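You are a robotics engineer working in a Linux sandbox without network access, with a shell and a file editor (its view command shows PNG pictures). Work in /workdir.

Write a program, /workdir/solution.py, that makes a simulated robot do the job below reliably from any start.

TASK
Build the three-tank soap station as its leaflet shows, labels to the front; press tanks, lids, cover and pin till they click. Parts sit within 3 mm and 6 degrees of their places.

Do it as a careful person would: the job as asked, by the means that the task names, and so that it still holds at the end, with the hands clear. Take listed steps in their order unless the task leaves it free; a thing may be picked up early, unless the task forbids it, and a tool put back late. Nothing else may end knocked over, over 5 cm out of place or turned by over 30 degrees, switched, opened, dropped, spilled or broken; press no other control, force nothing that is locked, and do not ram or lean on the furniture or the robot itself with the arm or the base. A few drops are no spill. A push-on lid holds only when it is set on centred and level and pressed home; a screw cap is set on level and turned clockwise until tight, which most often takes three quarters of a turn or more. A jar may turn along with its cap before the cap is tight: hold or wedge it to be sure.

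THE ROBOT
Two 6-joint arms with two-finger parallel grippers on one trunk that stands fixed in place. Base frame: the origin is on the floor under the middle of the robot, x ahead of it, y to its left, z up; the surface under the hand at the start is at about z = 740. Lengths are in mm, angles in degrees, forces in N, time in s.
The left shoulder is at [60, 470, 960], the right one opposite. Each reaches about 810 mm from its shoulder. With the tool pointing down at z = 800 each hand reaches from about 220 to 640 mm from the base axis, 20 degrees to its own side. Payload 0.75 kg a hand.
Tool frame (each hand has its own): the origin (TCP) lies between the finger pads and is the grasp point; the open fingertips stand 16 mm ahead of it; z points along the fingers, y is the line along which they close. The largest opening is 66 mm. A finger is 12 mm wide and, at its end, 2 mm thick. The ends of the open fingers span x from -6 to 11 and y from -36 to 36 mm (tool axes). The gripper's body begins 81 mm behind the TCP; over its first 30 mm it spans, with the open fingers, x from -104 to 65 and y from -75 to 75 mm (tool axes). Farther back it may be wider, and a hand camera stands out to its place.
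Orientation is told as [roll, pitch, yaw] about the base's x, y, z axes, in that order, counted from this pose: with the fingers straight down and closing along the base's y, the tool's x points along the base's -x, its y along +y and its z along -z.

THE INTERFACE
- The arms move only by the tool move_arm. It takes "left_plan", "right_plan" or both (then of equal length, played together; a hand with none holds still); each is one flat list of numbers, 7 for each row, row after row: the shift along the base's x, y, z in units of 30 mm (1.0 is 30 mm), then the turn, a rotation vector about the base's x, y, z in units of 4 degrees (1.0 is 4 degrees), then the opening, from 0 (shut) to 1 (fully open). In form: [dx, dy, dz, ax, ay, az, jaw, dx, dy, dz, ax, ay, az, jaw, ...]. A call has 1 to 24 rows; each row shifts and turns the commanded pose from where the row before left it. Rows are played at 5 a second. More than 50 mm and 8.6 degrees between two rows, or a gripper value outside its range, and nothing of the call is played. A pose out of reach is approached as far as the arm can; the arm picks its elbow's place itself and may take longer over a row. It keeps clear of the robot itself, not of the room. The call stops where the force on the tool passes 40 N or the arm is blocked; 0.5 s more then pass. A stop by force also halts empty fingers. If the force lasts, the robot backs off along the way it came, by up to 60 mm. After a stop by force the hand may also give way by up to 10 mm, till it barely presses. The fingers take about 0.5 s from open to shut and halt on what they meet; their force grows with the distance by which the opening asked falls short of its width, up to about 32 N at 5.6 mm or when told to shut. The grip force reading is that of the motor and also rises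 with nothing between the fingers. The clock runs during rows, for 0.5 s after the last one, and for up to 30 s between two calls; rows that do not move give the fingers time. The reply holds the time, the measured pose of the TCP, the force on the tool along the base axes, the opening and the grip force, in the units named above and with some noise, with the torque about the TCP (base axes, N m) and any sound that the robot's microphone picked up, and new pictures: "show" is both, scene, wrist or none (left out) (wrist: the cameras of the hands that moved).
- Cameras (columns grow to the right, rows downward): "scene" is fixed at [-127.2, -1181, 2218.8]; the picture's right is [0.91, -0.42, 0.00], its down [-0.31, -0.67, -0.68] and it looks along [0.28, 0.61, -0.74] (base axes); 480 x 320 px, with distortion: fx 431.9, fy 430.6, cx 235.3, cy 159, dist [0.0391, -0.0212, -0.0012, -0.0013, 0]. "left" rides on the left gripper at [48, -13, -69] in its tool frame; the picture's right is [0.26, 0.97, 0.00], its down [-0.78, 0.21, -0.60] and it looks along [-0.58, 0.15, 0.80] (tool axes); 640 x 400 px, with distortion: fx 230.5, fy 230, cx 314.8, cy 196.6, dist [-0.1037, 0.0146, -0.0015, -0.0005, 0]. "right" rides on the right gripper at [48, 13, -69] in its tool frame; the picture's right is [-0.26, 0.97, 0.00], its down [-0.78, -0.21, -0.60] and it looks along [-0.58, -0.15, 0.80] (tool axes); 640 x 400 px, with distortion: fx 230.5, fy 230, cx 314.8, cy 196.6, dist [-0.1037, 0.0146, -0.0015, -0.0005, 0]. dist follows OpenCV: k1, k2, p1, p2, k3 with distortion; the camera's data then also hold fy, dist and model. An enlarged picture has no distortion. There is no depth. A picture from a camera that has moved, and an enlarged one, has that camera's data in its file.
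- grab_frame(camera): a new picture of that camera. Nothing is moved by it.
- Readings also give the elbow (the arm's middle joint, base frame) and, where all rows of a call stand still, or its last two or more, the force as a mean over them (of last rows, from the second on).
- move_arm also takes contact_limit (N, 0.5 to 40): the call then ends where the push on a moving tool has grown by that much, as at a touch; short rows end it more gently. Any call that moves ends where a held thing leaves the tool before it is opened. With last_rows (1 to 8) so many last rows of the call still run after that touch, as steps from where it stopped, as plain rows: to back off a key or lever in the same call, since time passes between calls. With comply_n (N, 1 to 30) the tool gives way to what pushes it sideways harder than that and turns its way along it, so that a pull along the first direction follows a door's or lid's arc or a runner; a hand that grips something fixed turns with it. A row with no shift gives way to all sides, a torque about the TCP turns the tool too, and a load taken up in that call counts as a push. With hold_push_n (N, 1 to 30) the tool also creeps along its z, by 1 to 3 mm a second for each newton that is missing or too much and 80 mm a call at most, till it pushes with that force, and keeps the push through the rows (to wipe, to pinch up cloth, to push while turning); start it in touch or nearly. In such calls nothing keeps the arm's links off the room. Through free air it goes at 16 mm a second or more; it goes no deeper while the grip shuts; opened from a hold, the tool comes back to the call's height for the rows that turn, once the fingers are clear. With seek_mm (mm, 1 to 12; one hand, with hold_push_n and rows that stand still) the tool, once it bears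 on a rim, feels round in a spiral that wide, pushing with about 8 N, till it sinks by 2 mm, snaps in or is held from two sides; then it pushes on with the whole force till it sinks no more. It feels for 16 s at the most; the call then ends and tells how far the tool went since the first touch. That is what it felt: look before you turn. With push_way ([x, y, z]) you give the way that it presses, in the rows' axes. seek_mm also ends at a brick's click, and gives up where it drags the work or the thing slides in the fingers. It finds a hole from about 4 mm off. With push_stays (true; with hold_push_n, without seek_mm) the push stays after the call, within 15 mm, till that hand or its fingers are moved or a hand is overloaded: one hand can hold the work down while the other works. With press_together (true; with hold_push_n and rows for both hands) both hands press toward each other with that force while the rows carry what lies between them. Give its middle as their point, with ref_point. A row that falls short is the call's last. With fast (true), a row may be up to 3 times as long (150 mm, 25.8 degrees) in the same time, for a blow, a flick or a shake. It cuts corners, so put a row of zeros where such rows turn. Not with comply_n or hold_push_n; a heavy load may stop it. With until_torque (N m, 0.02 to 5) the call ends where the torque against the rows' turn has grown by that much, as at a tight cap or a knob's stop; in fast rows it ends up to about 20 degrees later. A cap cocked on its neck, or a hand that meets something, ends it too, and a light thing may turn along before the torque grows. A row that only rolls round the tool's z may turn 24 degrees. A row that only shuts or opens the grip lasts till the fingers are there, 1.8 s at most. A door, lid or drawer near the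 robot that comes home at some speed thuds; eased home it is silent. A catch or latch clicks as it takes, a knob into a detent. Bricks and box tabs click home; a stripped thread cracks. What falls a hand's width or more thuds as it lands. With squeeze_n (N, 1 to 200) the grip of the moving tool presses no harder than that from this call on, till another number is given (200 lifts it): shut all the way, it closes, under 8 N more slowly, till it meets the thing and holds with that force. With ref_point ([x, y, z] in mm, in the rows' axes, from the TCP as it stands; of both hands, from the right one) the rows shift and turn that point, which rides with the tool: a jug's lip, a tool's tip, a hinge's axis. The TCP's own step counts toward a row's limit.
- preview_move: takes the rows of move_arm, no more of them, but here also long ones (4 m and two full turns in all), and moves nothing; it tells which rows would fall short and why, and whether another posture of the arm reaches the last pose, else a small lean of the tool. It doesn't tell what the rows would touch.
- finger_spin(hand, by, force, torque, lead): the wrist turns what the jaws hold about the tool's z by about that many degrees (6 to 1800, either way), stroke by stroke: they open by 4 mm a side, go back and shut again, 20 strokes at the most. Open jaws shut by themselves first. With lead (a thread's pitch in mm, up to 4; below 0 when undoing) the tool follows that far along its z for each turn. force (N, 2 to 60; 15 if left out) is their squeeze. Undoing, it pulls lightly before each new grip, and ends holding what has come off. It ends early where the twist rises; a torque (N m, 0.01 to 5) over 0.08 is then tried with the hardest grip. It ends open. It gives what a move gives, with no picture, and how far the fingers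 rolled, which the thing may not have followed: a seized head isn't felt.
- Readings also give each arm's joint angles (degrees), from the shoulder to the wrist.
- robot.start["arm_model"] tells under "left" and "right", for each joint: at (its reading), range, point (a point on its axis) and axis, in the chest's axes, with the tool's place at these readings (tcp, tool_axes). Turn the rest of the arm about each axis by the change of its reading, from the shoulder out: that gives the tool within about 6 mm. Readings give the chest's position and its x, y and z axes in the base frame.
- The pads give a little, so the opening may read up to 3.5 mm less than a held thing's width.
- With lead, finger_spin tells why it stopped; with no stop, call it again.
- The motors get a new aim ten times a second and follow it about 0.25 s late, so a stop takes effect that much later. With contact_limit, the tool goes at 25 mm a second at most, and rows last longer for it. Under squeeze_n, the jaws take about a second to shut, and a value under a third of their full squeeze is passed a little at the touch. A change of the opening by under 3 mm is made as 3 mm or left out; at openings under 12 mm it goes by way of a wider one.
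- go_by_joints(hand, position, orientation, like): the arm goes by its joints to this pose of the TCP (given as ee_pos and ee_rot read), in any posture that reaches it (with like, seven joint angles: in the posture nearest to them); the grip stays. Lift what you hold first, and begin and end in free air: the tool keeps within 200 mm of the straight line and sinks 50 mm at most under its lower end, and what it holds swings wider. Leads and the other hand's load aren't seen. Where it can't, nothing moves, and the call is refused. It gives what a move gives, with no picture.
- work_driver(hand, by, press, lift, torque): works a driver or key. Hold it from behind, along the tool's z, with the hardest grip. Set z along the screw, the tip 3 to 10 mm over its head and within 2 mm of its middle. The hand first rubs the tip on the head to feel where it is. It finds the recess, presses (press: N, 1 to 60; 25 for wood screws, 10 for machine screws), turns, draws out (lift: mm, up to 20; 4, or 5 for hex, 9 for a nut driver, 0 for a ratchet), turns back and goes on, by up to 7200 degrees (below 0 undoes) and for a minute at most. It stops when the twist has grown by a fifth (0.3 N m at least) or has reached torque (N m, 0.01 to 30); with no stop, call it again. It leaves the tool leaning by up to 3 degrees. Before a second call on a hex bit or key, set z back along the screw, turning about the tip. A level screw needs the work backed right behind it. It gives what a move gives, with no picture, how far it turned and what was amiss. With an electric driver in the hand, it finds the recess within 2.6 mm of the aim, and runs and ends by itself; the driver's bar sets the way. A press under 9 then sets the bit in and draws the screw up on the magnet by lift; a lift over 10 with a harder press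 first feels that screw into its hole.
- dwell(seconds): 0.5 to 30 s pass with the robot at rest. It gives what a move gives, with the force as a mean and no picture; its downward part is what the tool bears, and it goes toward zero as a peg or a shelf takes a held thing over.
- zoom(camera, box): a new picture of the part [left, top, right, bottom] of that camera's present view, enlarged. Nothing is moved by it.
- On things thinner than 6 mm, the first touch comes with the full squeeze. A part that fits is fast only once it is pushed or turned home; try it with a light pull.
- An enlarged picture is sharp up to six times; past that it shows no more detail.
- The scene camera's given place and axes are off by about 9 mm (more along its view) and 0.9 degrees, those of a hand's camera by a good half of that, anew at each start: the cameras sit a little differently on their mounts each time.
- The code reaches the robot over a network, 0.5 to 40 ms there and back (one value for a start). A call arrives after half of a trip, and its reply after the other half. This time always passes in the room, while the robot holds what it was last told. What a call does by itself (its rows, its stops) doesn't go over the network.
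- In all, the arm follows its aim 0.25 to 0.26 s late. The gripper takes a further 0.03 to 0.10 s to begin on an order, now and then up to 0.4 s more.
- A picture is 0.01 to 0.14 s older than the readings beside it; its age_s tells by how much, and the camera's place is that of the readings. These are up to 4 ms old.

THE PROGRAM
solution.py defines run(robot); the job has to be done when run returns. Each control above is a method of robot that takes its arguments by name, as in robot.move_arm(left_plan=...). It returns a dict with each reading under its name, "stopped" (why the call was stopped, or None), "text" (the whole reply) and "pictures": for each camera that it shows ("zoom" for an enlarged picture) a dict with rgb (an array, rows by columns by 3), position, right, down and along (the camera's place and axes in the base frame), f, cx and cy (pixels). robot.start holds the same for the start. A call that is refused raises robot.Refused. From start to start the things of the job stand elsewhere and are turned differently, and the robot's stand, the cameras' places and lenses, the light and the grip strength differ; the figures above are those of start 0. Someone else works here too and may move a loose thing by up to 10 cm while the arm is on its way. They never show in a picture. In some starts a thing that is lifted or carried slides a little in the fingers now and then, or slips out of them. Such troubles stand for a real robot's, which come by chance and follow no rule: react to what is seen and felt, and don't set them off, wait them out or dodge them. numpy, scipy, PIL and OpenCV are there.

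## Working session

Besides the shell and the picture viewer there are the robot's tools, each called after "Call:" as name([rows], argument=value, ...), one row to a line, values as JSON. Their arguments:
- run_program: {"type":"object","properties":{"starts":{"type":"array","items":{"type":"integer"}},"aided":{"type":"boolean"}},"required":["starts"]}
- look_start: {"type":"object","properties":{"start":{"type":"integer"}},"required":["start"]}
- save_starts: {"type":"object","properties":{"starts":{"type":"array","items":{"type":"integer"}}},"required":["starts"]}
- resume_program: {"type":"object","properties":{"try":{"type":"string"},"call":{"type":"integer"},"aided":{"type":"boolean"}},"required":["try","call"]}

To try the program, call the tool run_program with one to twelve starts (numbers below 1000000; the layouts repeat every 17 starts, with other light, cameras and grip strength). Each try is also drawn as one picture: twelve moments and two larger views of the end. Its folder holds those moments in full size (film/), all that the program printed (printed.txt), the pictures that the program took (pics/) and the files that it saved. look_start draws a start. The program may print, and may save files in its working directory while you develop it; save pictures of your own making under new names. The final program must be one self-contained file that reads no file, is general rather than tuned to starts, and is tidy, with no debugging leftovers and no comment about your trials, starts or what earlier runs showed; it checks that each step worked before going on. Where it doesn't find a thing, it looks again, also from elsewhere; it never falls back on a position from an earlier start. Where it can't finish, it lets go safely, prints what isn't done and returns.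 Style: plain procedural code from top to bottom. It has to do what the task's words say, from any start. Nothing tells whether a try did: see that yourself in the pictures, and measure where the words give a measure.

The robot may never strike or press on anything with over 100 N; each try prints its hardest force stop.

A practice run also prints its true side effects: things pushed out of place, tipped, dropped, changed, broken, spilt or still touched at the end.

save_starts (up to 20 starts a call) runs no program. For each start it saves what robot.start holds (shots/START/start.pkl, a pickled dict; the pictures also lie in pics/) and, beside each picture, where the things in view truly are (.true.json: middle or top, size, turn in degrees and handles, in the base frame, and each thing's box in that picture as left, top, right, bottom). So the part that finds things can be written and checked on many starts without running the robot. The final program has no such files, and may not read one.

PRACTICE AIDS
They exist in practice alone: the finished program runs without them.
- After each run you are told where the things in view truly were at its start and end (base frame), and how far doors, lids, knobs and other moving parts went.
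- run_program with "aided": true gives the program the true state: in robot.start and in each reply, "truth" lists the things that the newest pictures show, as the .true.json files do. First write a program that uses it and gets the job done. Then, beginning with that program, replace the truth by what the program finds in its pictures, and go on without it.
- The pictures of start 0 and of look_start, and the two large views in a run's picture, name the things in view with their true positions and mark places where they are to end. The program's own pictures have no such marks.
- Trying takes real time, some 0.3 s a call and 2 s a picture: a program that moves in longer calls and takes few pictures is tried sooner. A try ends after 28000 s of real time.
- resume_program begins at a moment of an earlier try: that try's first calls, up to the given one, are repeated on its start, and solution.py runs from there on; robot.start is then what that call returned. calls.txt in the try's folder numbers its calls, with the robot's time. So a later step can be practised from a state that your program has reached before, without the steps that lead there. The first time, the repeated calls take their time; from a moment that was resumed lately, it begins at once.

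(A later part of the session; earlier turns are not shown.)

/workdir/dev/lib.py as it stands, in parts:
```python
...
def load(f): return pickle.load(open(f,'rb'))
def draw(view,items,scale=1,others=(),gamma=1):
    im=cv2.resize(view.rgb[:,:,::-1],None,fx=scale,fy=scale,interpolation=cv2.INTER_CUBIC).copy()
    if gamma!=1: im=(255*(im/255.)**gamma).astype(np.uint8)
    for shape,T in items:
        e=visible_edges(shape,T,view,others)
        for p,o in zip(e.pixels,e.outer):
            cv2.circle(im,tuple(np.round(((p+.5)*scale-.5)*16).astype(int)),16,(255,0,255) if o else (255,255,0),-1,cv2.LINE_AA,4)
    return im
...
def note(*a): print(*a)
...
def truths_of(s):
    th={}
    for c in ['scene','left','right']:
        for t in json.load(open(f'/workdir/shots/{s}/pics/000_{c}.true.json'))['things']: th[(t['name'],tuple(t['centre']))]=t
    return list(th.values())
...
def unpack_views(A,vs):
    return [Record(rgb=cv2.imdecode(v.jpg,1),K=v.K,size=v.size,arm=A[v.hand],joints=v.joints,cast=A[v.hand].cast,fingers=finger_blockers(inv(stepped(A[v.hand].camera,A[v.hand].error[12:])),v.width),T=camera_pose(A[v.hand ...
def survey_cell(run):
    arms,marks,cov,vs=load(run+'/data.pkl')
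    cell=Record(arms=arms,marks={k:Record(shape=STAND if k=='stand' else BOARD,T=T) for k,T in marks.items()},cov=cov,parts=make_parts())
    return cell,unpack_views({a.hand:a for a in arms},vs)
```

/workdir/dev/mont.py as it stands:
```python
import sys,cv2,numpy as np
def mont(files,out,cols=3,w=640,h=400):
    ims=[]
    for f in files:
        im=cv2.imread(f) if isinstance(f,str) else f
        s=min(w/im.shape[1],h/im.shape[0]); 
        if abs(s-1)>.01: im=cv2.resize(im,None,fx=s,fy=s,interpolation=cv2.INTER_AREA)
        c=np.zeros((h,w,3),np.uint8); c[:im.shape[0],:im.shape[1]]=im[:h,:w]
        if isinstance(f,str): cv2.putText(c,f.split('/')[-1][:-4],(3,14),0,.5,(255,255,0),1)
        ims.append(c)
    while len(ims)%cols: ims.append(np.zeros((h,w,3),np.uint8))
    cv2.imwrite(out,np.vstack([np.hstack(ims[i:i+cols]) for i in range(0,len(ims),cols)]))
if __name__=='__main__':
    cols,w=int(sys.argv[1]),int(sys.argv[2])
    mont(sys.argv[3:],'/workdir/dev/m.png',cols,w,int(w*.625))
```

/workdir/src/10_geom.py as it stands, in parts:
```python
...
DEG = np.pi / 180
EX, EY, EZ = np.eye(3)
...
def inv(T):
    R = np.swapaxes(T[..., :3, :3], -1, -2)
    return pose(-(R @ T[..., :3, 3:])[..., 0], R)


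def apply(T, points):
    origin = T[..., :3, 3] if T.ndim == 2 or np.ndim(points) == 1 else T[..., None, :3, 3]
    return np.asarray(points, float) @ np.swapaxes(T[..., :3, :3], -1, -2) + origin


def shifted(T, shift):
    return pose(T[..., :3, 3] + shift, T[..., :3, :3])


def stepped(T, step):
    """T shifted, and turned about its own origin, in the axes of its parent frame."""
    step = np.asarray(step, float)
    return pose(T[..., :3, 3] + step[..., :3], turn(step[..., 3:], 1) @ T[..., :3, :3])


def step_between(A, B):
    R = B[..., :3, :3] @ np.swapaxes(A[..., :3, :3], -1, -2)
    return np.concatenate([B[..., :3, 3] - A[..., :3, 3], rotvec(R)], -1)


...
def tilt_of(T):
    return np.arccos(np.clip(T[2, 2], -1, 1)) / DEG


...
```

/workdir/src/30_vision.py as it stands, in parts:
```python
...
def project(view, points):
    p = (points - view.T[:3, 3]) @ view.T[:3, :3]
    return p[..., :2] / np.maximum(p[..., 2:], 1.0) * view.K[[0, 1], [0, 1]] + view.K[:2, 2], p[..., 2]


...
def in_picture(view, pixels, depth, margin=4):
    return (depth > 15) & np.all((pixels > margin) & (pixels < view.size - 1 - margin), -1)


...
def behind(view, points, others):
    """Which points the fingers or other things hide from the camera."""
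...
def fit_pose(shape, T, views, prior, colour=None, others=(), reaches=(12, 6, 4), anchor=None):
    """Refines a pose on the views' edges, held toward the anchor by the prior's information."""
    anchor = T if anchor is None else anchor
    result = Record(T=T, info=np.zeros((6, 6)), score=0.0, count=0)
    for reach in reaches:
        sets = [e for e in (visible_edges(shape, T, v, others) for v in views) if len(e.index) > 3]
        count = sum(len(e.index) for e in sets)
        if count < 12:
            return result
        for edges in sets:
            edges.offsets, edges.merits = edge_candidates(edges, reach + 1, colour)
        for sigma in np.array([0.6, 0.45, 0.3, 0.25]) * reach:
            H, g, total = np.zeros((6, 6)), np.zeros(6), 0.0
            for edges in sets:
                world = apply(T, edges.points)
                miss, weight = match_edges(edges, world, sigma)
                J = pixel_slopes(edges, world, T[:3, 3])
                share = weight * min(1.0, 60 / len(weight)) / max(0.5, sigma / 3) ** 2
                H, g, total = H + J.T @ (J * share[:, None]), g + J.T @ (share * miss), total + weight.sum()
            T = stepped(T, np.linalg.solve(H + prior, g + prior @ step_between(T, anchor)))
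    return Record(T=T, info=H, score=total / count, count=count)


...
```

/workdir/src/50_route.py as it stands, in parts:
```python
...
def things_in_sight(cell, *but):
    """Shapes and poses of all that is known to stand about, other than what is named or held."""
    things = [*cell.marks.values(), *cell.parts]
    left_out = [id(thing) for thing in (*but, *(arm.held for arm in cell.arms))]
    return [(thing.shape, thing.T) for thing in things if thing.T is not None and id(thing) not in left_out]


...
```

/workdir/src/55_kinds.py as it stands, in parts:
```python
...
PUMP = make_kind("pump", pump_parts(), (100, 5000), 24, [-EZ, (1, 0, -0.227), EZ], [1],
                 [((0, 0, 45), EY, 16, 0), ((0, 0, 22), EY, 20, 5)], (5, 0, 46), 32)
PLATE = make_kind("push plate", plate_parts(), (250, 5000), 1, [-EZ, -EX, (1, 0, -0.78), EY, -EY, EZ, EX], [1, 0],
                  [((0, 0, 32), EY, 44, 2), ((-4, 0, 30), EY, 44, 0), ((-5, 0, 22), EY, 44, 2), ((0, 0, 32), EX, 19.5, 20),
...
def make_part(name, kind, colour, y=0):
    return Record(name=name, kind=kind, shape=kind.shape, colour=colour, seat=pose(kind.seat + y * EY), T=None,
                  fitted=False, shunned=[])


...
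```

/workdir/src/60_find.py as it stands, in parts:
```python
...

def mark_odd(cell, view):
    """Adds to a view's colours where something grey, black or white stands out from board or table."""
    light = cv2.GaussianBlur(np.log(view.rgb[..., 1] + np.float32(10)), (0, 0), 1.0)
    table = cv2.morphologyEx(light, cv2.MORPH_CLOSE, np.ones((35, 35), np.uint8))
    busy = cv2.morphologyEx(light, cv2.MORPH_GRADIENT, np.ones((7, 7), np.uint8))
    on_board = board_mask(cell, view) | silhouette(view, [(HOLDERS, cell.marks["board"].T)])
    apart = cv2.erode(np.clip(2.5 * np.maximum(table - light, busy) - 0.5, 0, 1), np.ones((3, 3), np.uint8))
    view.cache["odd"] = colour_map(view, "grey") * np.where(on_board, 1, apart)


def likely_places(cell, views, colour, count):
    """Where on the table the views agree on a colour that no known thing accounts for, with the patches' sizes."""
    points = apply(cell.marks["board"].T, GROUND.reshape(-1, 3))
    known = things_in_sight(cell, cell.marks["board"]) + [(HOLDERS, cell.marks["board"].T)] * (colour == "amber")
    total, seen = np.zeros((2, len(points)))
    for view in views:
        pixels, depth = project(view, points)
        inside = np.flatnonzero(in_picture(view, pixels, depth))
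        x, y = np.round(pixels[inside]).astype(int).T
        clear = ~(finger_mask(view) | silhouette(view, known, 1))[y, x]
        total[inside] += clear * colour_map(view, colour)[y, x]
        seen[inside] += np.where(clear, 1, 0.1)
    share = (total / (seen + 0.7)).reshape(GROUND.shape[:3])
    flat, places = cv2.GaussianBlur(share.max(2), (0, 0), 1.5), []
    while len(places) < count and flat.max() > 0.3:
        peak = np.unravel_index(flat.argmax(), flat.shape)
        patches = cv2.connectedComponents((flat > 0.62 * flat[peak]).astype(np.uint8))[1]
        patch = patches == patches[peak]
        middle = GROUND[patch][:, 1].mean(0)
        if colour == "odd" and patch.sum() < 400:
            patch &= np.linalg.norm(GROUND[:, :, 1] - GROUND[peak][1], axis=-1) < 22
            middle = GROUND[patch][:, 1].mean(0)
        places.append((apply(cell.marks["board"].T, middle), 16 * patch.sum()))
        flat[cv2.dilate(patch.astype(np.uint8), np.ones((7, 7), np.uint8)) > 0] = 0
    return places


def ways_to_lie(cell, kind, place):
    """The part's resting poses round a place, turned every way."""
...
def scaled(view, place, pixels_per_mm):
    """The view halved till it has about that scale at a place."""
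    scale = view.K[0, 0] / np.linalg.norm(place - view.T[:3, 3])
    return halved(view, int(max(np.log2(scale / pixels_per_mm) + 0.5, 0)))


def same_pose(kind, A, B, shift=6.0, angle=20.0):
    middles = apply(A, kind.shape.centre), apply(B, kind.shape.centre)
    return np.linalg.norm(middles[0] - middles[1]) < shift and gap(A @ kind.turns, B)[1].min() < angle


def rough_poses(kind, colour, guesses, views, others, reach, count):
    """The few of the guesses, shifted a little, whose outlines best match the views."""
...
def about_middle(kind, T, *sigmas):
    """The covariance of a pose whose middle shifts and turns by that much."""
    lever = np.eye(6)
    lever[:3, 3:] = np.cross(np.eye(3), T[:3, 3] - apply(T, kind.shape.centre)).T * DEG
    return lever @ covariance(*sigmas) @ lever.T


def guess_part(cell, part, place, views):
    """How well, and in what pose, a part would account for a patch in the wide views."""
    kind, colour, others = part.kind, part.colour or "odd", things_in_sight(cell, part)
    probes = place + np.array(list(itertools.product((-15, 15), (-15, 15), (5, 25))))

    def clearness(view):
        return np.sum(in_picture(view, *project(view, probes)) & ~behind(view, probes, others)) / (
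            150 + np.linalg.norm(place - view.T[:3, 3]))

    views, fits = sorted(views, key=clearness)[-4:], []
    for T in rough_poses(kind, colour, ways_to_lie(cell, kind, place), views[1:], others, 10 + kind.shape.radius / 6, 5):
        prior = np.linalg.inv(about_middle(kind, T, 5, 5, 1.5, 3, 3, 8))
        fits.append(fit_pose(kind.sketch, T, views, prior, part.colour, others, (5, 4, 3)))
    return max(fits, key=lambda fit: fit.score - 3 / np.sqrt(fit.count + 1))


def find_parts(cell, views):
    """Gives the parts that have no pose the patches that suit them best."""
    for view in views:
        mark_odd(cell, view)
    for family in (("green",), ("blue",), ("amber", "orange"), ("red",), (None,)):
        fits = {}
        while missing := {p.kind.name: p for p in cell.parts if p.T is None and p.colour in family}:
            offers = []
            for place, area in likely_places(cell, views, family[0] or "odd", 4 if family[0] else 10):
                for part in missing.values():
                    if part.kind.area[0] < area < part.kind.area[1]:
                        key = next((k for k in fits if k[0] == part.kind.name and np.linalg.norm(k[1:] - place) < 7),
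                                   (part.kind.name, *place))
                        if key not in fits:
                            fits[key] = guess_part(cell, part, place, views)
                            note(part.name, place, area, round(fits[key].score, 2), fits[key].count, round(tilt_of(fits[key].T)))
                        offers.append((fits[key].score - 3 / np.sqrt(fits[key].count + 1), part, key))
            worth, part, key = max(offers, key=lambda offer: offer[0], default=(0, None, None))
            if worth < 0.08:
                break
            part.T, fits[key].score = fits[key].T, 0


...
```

```bash
cd /workdir; ls runs | tail -4; ls runs/014_start1; cut -c1-150 runs/014_start3/log.txt
```

```text
014_start1
014_start3
014_start4
014_start9
calls.txt
data.pkl
film
film.png
log.txt
pics
printed.txt
solution.py
kit 0.46046548925826475 1401 [558.82   8.54 769.36]
stand right 0.52 1038 [-6.57  4.28 -8.59 -1.14  0.8   0.03] [4.88 4.31 4.86 0.66 0.67 0.81]
board right 0.58 571 [-0.16  1.14 -0.68 -0.06  0.35 -0.23] [1.53 1.54 0.95 0.17 0.22 0.29]
stand right 0.6 962 [ 0.47  0.89  1.96  0.28 -0.17  0.14] [1.44 1.42 1.39 0.22 0.19 0.26]
board right 0.48 258 [-0.6  -0.13 -0.39  0.05  0.09 -0.14] [0.75 0.81 0.63 0.13 0.14 0.14]
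stand right 0.47 25 [ 1.49 -1.4  -0.9  -0.18 -0.16 -0.05] [1.23 1.36 1.03 0.19 0.21 0.15]
board right 0.56 510 [ 0.65 -0.16  0.86 -0.07 -0.05 -0.04] [1.24 1.37 1.08 0.19 0.21 0.13]
stand right 0.31 15 [-0.31 -2.06 -4.69 -0.49  0.03 -0.05] [1.39 1.28 1.91 0.23 0.2  0.17]
board right 0.42 304 [-0.01 -3.38 -2.63 -0.36 -0.12 -0.09] [1.53 1.33 1.94 0.23 0.2  0.13]
stand right 0.55 64 [-1.22 -0.06  0.02  0.03  0.08  0.05] [1.13 0.72 0.99 0.16 0.19 0.17]
board right 0.48 363 [ 1.33 -0.26  0.54 -0.06 -0.12 -0.02] [0.77 0.52 0.74 0.14 0.17 0.1 ]
stand right 0.52 1239 [-1.26 -0.84 -1.7  -0.07  0.08  0.03] [0.72 1.09 1.01 0.13 0.13 0.15]
board right 0.34 229 [-0.17  0.59 -0.82  0.03  0.09  0.01] [0.62 0.62 0.56 0.1  0.12 0.1 ]
stand left 0.56 1272 [10.04 -3.    2.89  0.36 -1.36 -1.21] [25.93 16.18 18.46  2.25  2.91  2.87]
board left 0.55 527 [ 0.23  1.28 -0.42 -0.03 -0.02 -0.08] [0.86 1.12 0.77 0.25 0.23 0.21]
stand left 0.55 386 [-2.84 -1.08 -1.96 -0.11  0.25 -0.23] [3.76 3.46 2.99 0.37 0.4  0.49]
board left 0.6 546 [-0.33  0.81 -0.11  0.1   0.17  0.11] [0.69 0.65 0.67 0.12 0.14 0.16]
stand left 0.44 1055 [ 1.61  0.74 -0.33  0.06 -0.23  0.08] [1.47 1.44 1.39 0.2  0.26 0.16]
board left 0.6 794 [-0.88  0.22  0.24  0.02  0.06 -0.11] [0.68 0.74 0.67 0.14 0.14 0.11]
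stand left 0.0 0 [0. 0. 0. 0. 0. 0.] [2.05 2.12 2.85 0.32 0.21 0.14]
board left 0.51 513 [-1.29 -0.48  0.6  -0.13  0.06  0.05] [2.07 2.13 2.88 0.32 0.21 0.14]
stand left 0.54 242 [ 0.16  0.15 -0.48  0.05 -0.05  0.01] [1.13 0.63 1.   0.16 0.16 0.14]
board left 0.54 770 [-0.09 -0.13 -0.31  0.05 -0.03 -0.05] [0.69 0.52 0.71 0.14 0.12 0.1 ]
stand left 0.54 352 [ 0.3  -1.2   0.91  0.02 -0.1  -0.03] [1.09 1.09 1.16 0.17 0.12 0.15]
board left 0.67 648 [-0.3   0.22 -0.13  0.06  0.03 -0.03] [0.66 0.59 0.64 0.14 0.11 0.11]
```

```bash
cd /workdir && cat > dev/t_find.py <<'E'
exec(open('/workdir/dev/lib.py').read())
args=sys.argv[1:]; verbose='-v' in args; show='-s' in args
if not verbose: note=lambda *a:None
for run in [a for a in args if a[0]!='-']:
    s=int(run.split('start')[1].strip('/'))%17; cell,views=survey_cell(run); t=time.time(); find_parts(cell,views); t=time.time()-t
    th=truths_of(s); off=cell.marks['stand'].T[:3,3]-(np.array([x for x in th if x['name']=='tank stand'][0]['centre'])-[0,0,100]); out=[]
    for p in cell.parts:
        if p.T is None: out.append(p.name+' MISSING'); continue
        c=apply(p.T,p.shape.centre)-off; cs=[x for x in th if x['name']==('pump unit' if p.kind is PUMP else p.name)]
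        if not cs: out.append(p.name+' notruth'); continue
        x=min(cs,key=lambda x:np.linalg.norm(x['centre']-c)); d=np.linalg.norm(x['centre']-c); dt=tilt_of(p.T)-x['tilt']
        dy=(np.arctan2(p.T[1,0],p.T[0,0])/DEG-x['yaw']-90+180/len(p.kind.turns))%(360/len(p.kind.turns))-180/len(p.kind.turns) if x['tilt']<45 and p.kind is not PUMP else 0
        if d>4 or abs(dt)>7 or abs(dy)>7: out.append('%s d%.0f tilt %.0f/%d yaw%.0f'%(p.name,d,tilt_of(p.T),x['tilt'],dy))
    print(run,'%.0fs'%t,'; '.join(out),flush=True)
    pickle.dump([p.T for p in cell.parts],open(run+'/poses.pkl','wb'))
    if show: mont([draw(v,[(p.kind.sketch,p.T) for p in cell.parts if p.T is not None],gamma=.7) for v in views],'dev/m.png',3,640,400)
E
export OMP_NUM_THREADS=1 OPENBLAS_NUM_THREADS=1; (python3 dev/t_find.py runs/014_start3 runs/014_start1 > /tmp/a.txt 2>&1 & python3 dev/t_find.py runs/014_start4 -s runs/014_start9 > /tmp/b.txt 2>&1; wait); cat /tmp/a.txt /tmp/b.txt
```

```text
runs/014_start3 40s drip pan d5 tilt 176/0 yaw-0; soap tank d2 tilt 1/0 yaw180; gel tank d3 tilt 180/0 yaw180
runs/014_start1 35s drip pan d22 tilt 2/0 yaw-180; soap tank d3 tilt 0/0 yaw-180; lotion tank d3 tilt 0/0 yaw-179; gel tank d3 tilt 0/0 yaw-179
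runs/014_start4 40s drip pan d2 tilt 177/0 yaw-1; soap pump MISSING; lotion pump MISSING; green push plate MISSING; blue push plate d8 tilt 92/90 yaw0; soap tank d4 tilt 180/0 yaw-180; gel tank d4 tilt 180/0 yaw179; gel lid MISSING
runs/014_start9 43s orange push plate d2 tilt 5/0 yaw-179; blue push plate d2 tilt 6/0 yaw179; soap tank d4 tilt 178/0 yaw-180; gel tank d4 tilt 180/0 yaw-179; top cover d4 tilt 6/16 yaw0; lock pin MISSING
```

View /workdir/dev/m.png

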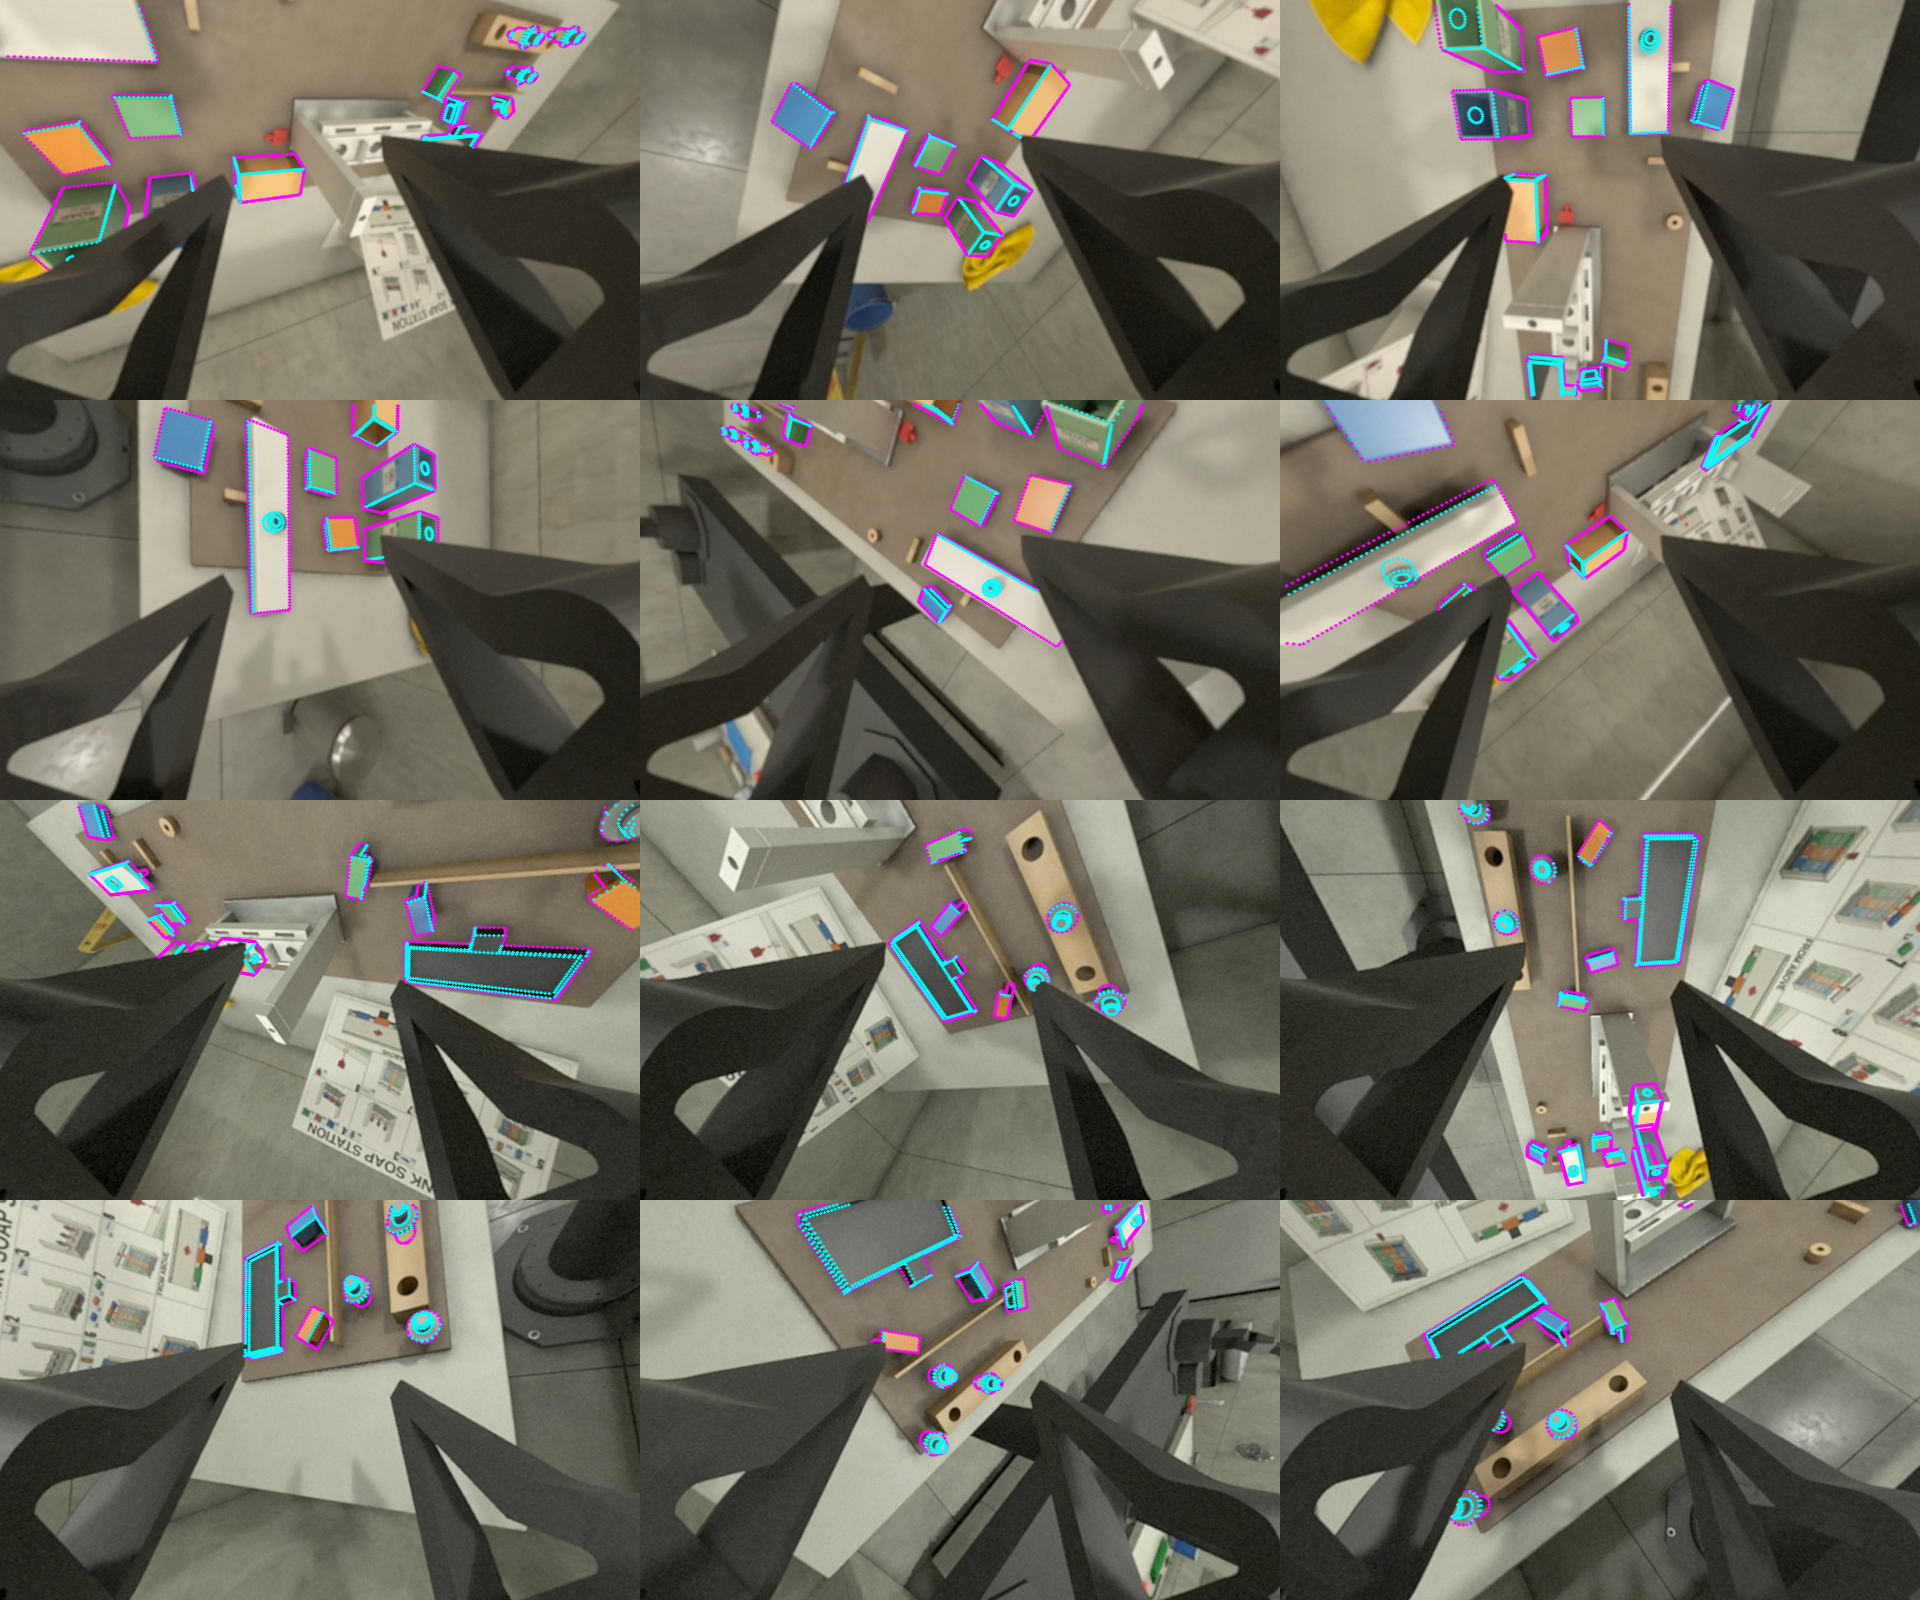

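```bash
cd /workdir && export OMP_NUM_THREADS=1 OPENBLAS_NUM_THREADS=1; (python3 dev/t_find.py -v runs/014_start9 | grep -E "pin|pump" > /tmp/a.txt 2>&1 & python3 dev/t_find.py -v -s runs/014_start4 > /tmp/b.txt 2>&1; wait); cat /tmp/a.txt /tmp/b.txt
```

```text
lock pin [ 556.65 -175.53  756.  ] 1264 0.21 440 101
gel pump [444.95 294.78 756.  ] 768 0.4 351 0
gel pump [388.27 233.13 756.  ] 576 0.29 337 1
gel pump [377.02 354.17 756.  ] 928 0.29 366 0
gel pump [437.46 378.38 756.  ] 1120 0.1 328 79
gel pump [ 450.27 -501.95  756.  ] 1552 0.12 366 78
lotion pump [714.23  71.65 756.  ] 448 0.09 533 175
lotion pump [ 401.07 -469.55  756.  ] 640 0.09 473 72
lotion pump [ 441.96 -546.71  756.  ] 992 0.08 462 73
lotion pump [424.93 379.91 756.  ] 704 0.09 281 80
lotion pump [323.24 505.48 756.  ] 688 0.07 429 78
soap pump [377.42 393.19 756.  ] 448 0.05 454 75
runs/014_start9 44s orange push plate d2 tilt 5/0 yaw-179; blue push plate d2 tilt 6/0 yaw179; soap tank d4 tilt 178/0 yaw-180; gel tank d4 tilt 180/0 yaw-179; top cover d4 tilt 6/16 yaw0; lock pin MISSING
green push plate [479.21  34.88 756.  ] 2096 0.23 289 63
soap tank [479.21  34.88 756.  ] 2096 0.04 981 5
soap lid [479.21  34.88 756.  ] 2096 0.13 367 6
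green push plate [ 474.23 -429.57  756.  ] 2768 0.3 278 52
soap tank [ 474.23 -429.57  756.  ] 2768 0.11 983 89
soap lid [ 474.23 -429.57  756.  ] 2768 0.45 340 0
green push plate [ 589.16 -526.53  756.  ] 4080 0.15 289 0
soap tank [ 589.16 -526.53  756.  ] 4080 0.32 727 180
soap lid [ 589.16 -526.53  756.  ] 4080 0.15 369 93
green push plate [ 642.12 -557.48  756.  ] 1952 0.06 270 175
soap tank [ 642.12 -557.48  756.  ] 1952 0.12 466 90
soap lid [ 642.12 -557.48  756.  ] 1952 0.1 300 66
green push plate [462.33 -23.69 756.  ] 736 0.01 341 1
green push plate [670.46 174.94 756.  ] 304 0.04 444 89
blue push plate [ 299.6  -145.44  756.  ] 3168 0.11 458 98
gel tank [ 299.6  -145.44  756.  ] 3168 0.04 1120 178
gel lid [ 299.6  -145.44  756.  ] 3168 0.22 428 18
blue push plate [ 595.19 -433.32  756.  ] 4368 0.1 433 87
gel tank [ 595.19 -433.32  756.  ] 4368 0.35 732 180
gel lid [ 595.19 -433.32  756.  ] 4368 0.17 359 84
blue push plate [408.37 290.73 756.  ] 1968 0.33 263 92
gel tank [408.37 290.73 756.  ] 1968 0.09 815 180
gel lid [408.37 290.73 756.  ] 1968 0.24 256 3
blue push plate [ 654.24 -419.62  756.  ] 784 0.07 428 91
gel lid [ 654.24 -419.62  756.  ] 784 0.08 462 90
blue push plate [314.67 -91.21 756.  ] 416 0.05 441 87
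blue push plate [ 455.58 -702.06  756.  ] 1296 0.04 239 90
gel lid [ 455.58 -702.06  756.  ] 1296 0.03 262 91
lotion tank [ 577.85 -316.29  756.  ] 7936 0.39 1027 90
orange push plate [ 465.45 -500.    756.  ] 2976 0.32 249 90
lotion tank [ 465.45 -500.    756.  ] 2976 0.09 986 176
lotion lid [ 465.45 -500.    756.  ] 2976 0.46 324 1
orange push plate [480.81 165.4  756.  ] 1488 0.26 292 3
lotion tank [480.81 165.4  756.  ] 1488 0.13 639 96
lotion lid [480.81 165.4  756.  ] 1488 0.16 384 94
orange push plate [ 379.04 -211.49  756.  ] 736 0.02 337 91
lotion lid [ 379.04 -211.49  756.  ] 736 0.02 378 86
orange push plate [ 464.27 -439.72  756.  ] 1072 0.03 312 91
lotion lid [ 464.27 -439.72  756.  ] 1072 0.04 403 66
orange push plate [ 374.85 -171.84  756.  ] 400 0.02 322 179
orange push plate [669.22 159.38 756.  ] 304 0.03 452 179
lock pin [ 378.39 -210.52  756.  ] 800 0.25 368 100
lock pin [ 375.74 -171.24  756.  ] 464 0.08 316 89
drip pan [571.8  138.13 756.  ] 18160 0.34 783 177
top cover [571.8  138.13 756.  ] 18160 0.19 829 136
drip pan [ 365.92 -455.76  756.  ] 12848 0.25 706 175
top cover [ 365.92 -455.76  756.  ] 12848 0.47 857 0
gel pump [668.7  146.12 756.  ] 864 0.12 447 68
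gel pump [348.43 206.12 756.  ] 720 0.21 317 4
gel pump [409.81 136.95 756.  ] 736 0.27 388 6
gel pump [347.31 128.9  756.  ] 672 0.25 261 2
gel pump [671.2  185.43 756.  ] 192 0.09 442 76
gel pump [639.62 132.55 756.  ] 400 0.09 536 75
gel pump [285.28 143.38 756.  ] 1392 0.07 360 78
gel pump [641.23 179.86 756.  ] 272 0.08 541 78
gel pump [284.41 189.49 756.  ] 896 0.09 380 77
gel pump [ 295.17 -101.44  756.  ] 1472 0.1 430 75
lotion pump [278.54 227.31 756.  ] 480 0.08 380 80
runs/014_start4 40s drip pan d2 tilt 177/0 yaw-1; soap pump MISSING; lotion pump MISSING; green push plate MISSING; blue push plate d8 tilt 92/90 yaw0; soap tank d4 tilt 180/0 yaw-180; gel tank d4 tilt 180/0 yaw179; gel lid MISSING
```

View /workdir/dev/m.png

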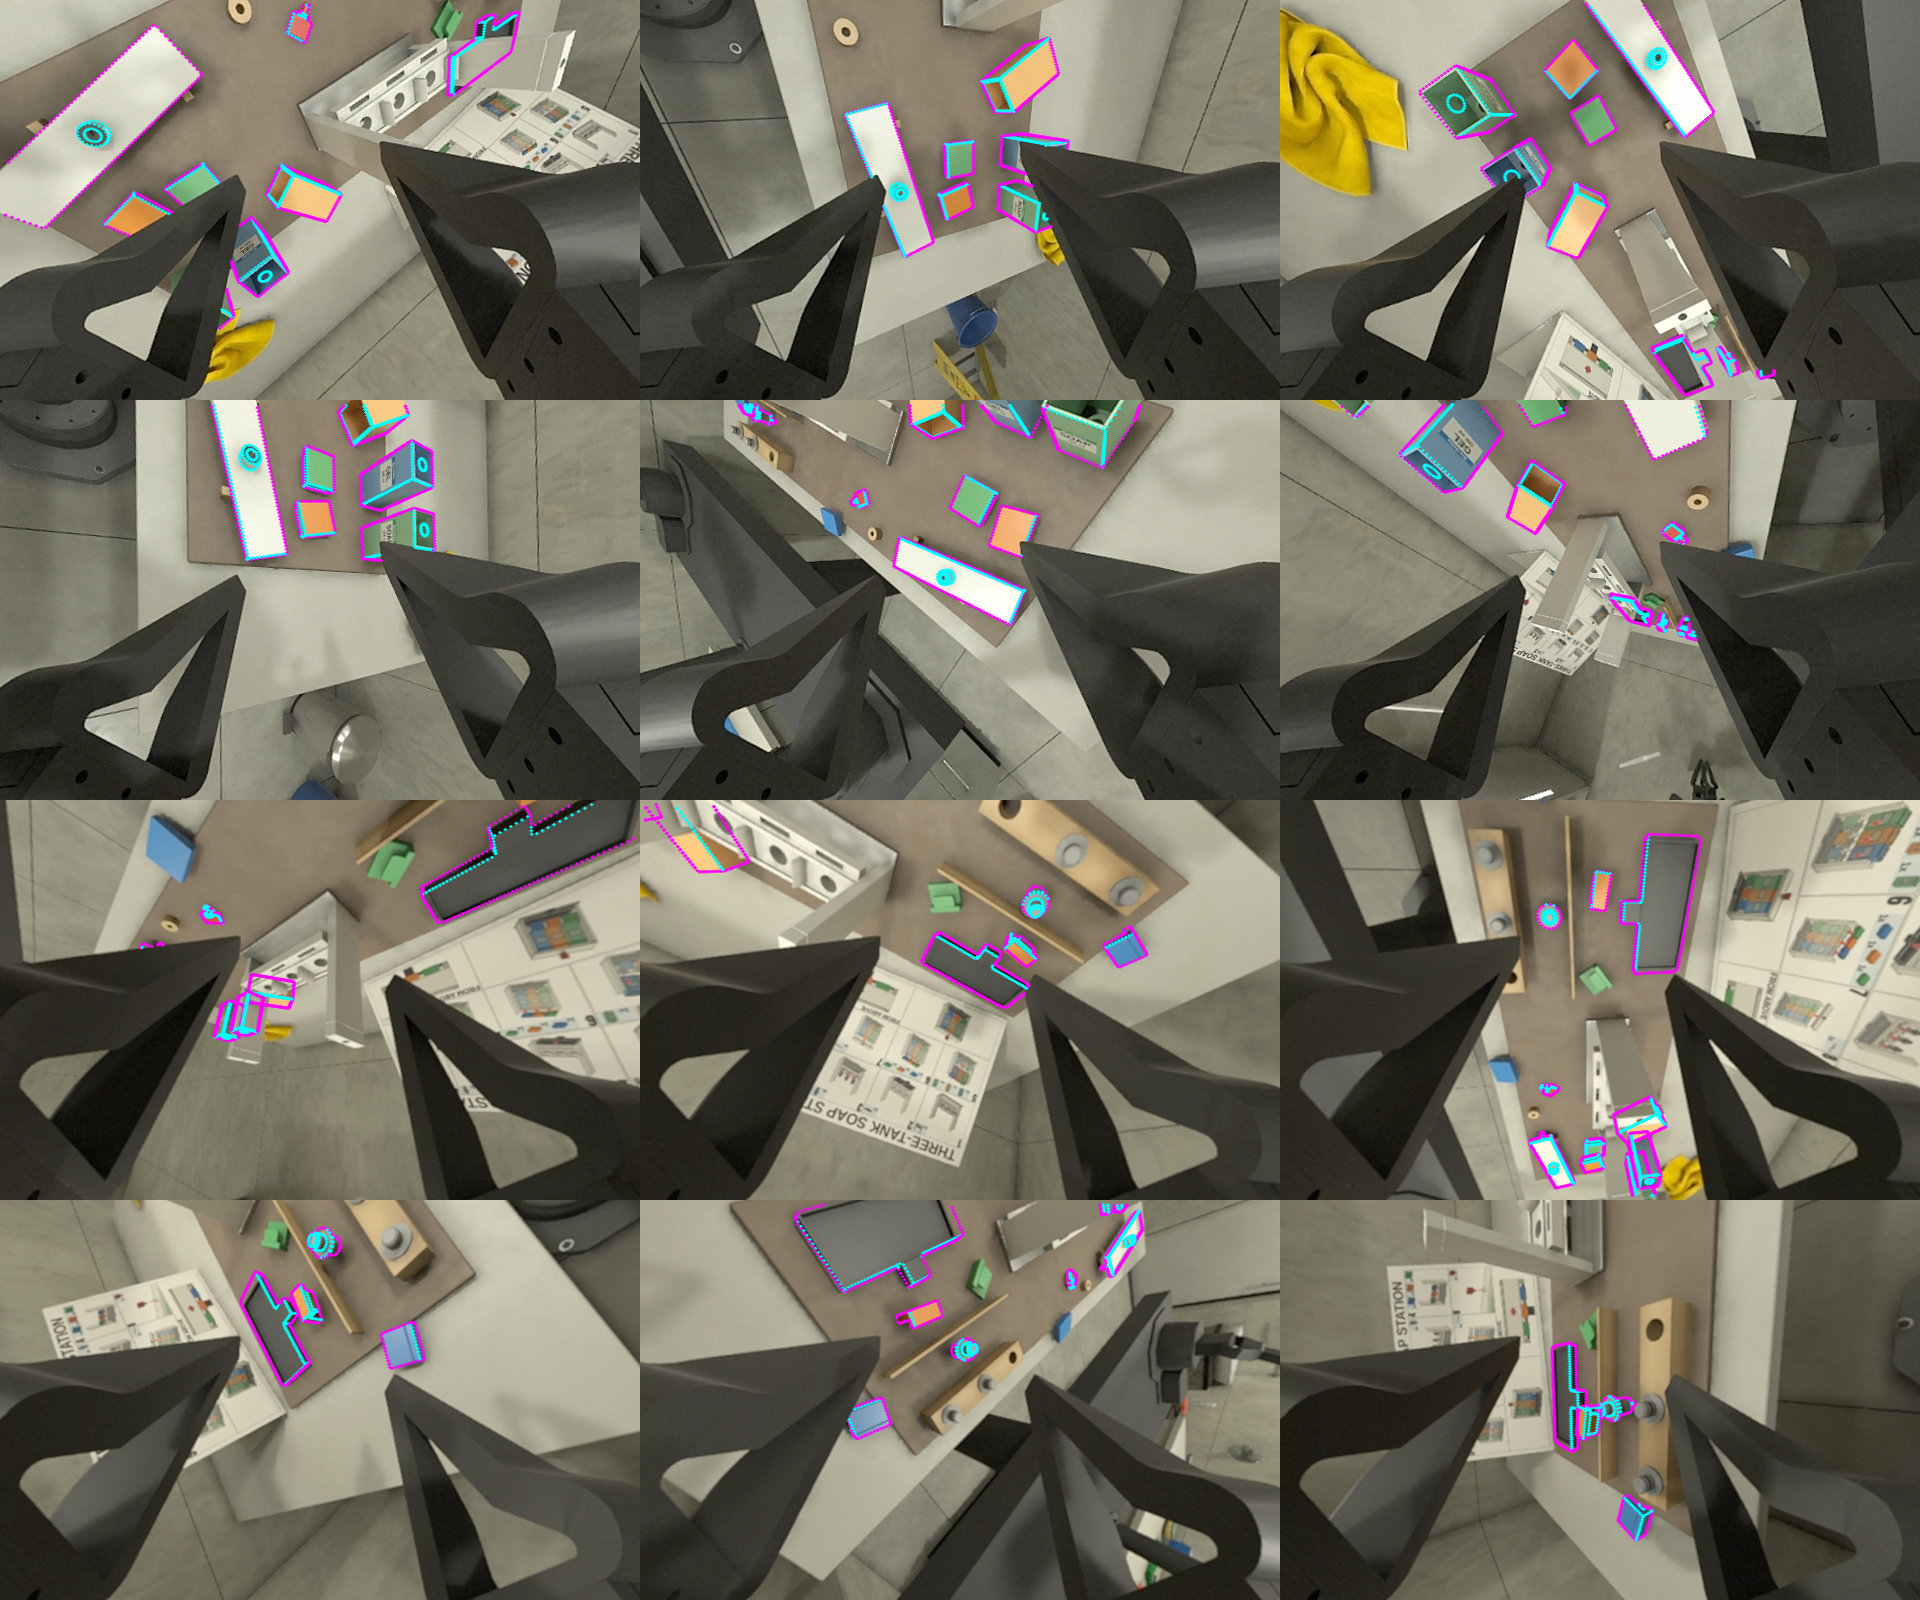

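```bash
cd /workdir && cat > dev/ed.py <<'E'
def sub(f,a,b):
    f='/workdir/src/'+f; s=open(f).read(); assert a in s,(f,a); open(f,'w').write(s.replace(a,b))
def func(f,name,text):
    import re
    f='/workdir/src/'+f; s=open(f).read(); a=s.index('def '+name+'('); m=re.search(r'\n\n\n',s[a:]); b=a+m.start() if m else len(s.rstrip('\n'))
    open(f,'w').write(s[:a]+text.strip('\n')+s[b:] if text else s[:a-3]+s[b:])
E
cat > /tmp/e.py <<'E'
exec(open('/workdir/dev/ed.py').read())
V='30_vision.py'; F='60_find.py'
sub(V,"score=0.0, count=0)","score=0.0, count=0, worth=0.0)")
sub(V,"    return Record(T=T, info=H, score=total / count, count=count)","""    chance = sum(np.sum(np.where(edges.outer | (colour is None), 0.24, 0.12)) for edges in sets)
    return Record(T=T, info=H, score=total / count, count=count, worth=total - chance)""")
func(F,'guess_part','''
def weigh_poses(cell, part, place, views, reach, count):
    """Fits of the ways in which a part may lie at a place, the best first. Each view may be a little off."""
    kind, others, fits = part.kind, things_in_sight(cell, part), []
    coarse = [scaled(view, place, 1.0) for view in views]
    for view in coarse:
        mark_odd(cell, view)
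    guesses = ways_to_lie(cell, kind, place) + ([] if part.T is None else [part.T])
    for T in rough_poses(kind, part.colour or "odd", guesses, coarse[-3:], others, reach, count):
        prior = np.linalg.inv(about_middle(kind, T, 5, 5, 2.5, 8, 8, 8))
        T = fit_pose(kind.sketch, T, coarse, prior, part.colour, others, (6, 5, 4)).T
        prior, singles = np.linalg.inv(about_middle(kind, T, 1, 1, 1, 1.5, 1.5, 1.5)), []
        for view, rough in zip(views, coarse):
            single = fit_pose(kind.sketch, T, [rough], prior, part.colour, others, (4,))
            if view is not rough:
                single = fit_pose(kind.shape, single.T, [scaled(view, place, 2.8)], prior, part.colour, others, (6, 4), T)
            singles.append(single)
        counts = np.array([single.count + 1 for single in singles])
        middle = stepped(T, counts @ step_between(T, np.array([single.T for single in singles])) / counts.sum())
        fits.append(Record(T=middle, worth=sum(single.worth for single in singles), count=counts.sum(),
                           score=counts @ [single.score for single in singles] / counts.sum()))
    return sorted(fits, key=lambda fit: -fit.worth)


def guess_part(cell, part, place, views):
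    """How well, and in what pose, a part would account for a patch in the clearest of the wide views."""
    others = things_in_sight(cell, part)
    probes = place + np.array(list(itertools.product((-15, 15), (-15, 15), (5, 25))))

    def clearness(view):
        shown = in_picture(view, *project(view, probes)) & ~behind(view, probes, others)
        return shown.sum() / (150 + np.linalg.norm(place - view.T[:3, 3]))

    return weigh_poses(cell, part, place, sorted(views, key=clearness)[-4:], 10 + part.shape.radius / 6, 5)[0]
''')
func(F,'find_parts','''
def find_parts(cell, views):
    """Gives the parts that have no pose the patches that suit them best."""
    for view in views:
        mark_odd(cell, view)
    for family in (("green",), ("blue",), ("amber", "orange"), ("red",), (None,)):
        fits = {}
        while missing := {p.kind.name: p for p in cell.parts if p.T is None and p.colour in family}:
            offers = []
            places = likely_places(cell, views, family[0] or "odd", 3 if family[0] else 7)
            for (place, area), (name, part) in itertools.product(places, missing.items()):
                if part.kind.area[0] < area < part.kind.area[1]:
                    key = next((k for k in fits if k[0] == name and np.linalg.norm(k[1:] - place) < 7), (name, *place))
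                    if key not in fits:
                        fits[key] = guess_part(cell, part, place, views)
                        note(part.name, place, area, round(fits[key].score, 2), round(fits[key].worth), fits[key].count, round(tilt_of(fits[key].T)))
                    offers.append((fits[key].worth / np.sqrt(fits[key].count), part, key))
            worth, part, key = max(offers, key=lambda offer: offer[0], default=(0, None, None))
            if worth < 0.3:
                break
            part.T, part.sure, fits[key].worth = fits[key].T, False, 0
''')
sub(F,'''    flat, places = cv2.GaussianBlur(share.max(2), (0, 0), 1.5), []
    while len(places) < count and flat.max() > 0.3:''','''    flat, places = cv2.GaussianBlur(share.max(2), (0, 0), 1.5), []
    while len(places) < count and flat.max() > 0.33:''')
sub(F,'''def mark_odd(cell, view):
    """Adds to a view's colours where something grey, black or white stands out from board or table."""
''','''def mark_odd(cell, view):
    """Adds to a view's colours where something grey, black or white stands out from board or table."""
    if "odd" in view.cache:
        return
''')
sub('55_kinds.py',"fitted=False, shunned","sure=False, fitted=False, shunned")
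sub('55_kinds.py',"[-EZ, -EX, (1, 0, -0.78), EY, -EY, EZ, EX]","[-EZ, -EX, (1, 0, -0.78), EY, -EY, EZ, EX]")
E
python3 /tmp/e.py; cat > dev/v6.py <<'E'
exec(open('/workdir/dev/lib.py').read())
cell,_=survey_cell('runs/014_start3'); 
arms,marks,S,truths,data=load('runs/013_start3/data.pkl'); A={a.hand:a for a in arms}
for a,c in zip(arms,((.05,-.1),(.01,-.13))): a.cast=np.array(c)
sh=marks['stand'][:3,3]-cell.marks['stand'].T[:3,3]
for k in marks: cell.marks[k].T=marks[k]
for p,T in zip(cell.parts,load('runs/014_start3/poses.pkl')): p.T=None if T is None else shifted(T,sh)
for name,t,vs in data:
    for v in vs: v.width=66
for ids in ((5,6),(6,7),(10,11),(11,12),(15,16),(16,17),(20,21),(21,22),(26,27),(30,31),(31,32),(39,40),(40,41),(44,45),(49,50),(50,51),(53,54),(54,55)):
    t=data[ids[0]][1]; p=min((p for p in cell.parts if p.T is not None),key=lambda p:np.linalg.norm(apply(p.T,p.shape.centre)-t['centre']))
    vs=[unpack_views(A,data[i][2])[-1] for i in ids]; t0=time.time(); fits=weigh_poses(cell,p,apply(p.T,p.shape.centre),vs,8,8); b=fits[0]
    print(p.name,'tilt %.0f/%d yaw %.0f/%d'%(tilt_of(b.T),t['tilt'],np.arctan2(b.T[1,0],b.T[0,0])/DEG,t['yaw']+90),'score %.2f n %d'%(b.score,b.count),[round(f.worth) for f in fits[:1]+[f for f in fits if not same_pose(p.kind,f.T,b.T)]][:4],'%.1fs'%(time.time()-t0))
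E
export OMP_NUM_THREADS=1 OPENBLAS_NUM_THREADS=1; python3 dev/t_find.py runs/014_start3; (python3 dev/v6.py > /tmp/a.txt 2>&1 & python3 dev/t_find.py runs/014_start4 runs/014_start9 > /tmp/b.txt 2>&1; wait); cat /tmp/a.txt /tmp/b.txt
```

```text
runs/014_start3 32s 
drip pan tilt 0/0 yaw 0/0 score 0.48 n 2006 [476, -36, -96, -115] 0.7s
drip pan tilt 0/0 yaw -0/0 score 0.53 n 2243 [648, 71, -119, -125] 0.6s
lotion pump tilt 0/0 yaw -2/216 score 0.61 n 405 [150, -16, -19, -24] 0.3s
lotion pump tilt 0/0 yaw 6/216 score 0.61 n 498 [185, -49, -53, -53] 0.3s
green push plate tilt 1/0 yaw 11/11 score 0.48 n 387 [109, 42, 11, 3] 0.7s
green push plate tilt 1/0 yaw 11/11 score 0.48 n 426 [122, 37, 13, -10] 0.7s
orange push plate tilt 2/1 yaw 0/0 score 0.54 n 354 [123, 53, 12, 9] 0.6s
orange push plate tilt 2/1 yaw -0/0 score 0.45 n 387 [98, 40, 28, 25] 0.6s
soap pump tilt 78/77 yaw -13/-34 score 0.62 n 489 [185, -46, -58, -60] 0.3s
lock pin tilt 101/100 yaw 138/142 score 0.35 n 358 [63, -22, -23, -30] 0.4s
lock pin tilt 101/100 yaw 141/142 score 0.42 n 328 [76, -4, -24, -31] 0.5s
soap tank tilt 0/0 yaw 0/0 score 0.46 n 1278 [356, 323, 301, 295] 1.0s
soap tank tilt 0/0 yaw -180/0 score 0.53 n 1075 [365, 363, 321, 302] 1.0s
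soap lid tilt 1/0 yaw 49/50 score 0.45 n 468 [120, 44, 43, -4] 0.6s
lotion tank tilt 90/90 yaw -8/166 score 0.59 n 947 [373, 363, 351, 339] 1.0s
lotion tank tilt 90/90 yaw -57/166 score 0.65 n 925 [413, 404, 386, 376] 1.0s
top cover tilt 1/0 yaw -0/0 score 0.59 n 1209 [427, 32, 3, -34] 0.7s
top cover tilt 1/0 yaw -0/0 score 0.54 n 1281 [380, 28, 27, 25] 0.7s
runs/014_start4 35s lotion pump d5 tilt 3/0 yaw0; orange push plate d5 tilt 4/0 yaw1; blue push plate d7 tilt 91/90 yaw0
runs/014_start9 36s soap tank d4 tilt 178/0 yaw-180; gel tank d5 tilt 1/0 yaw1
```

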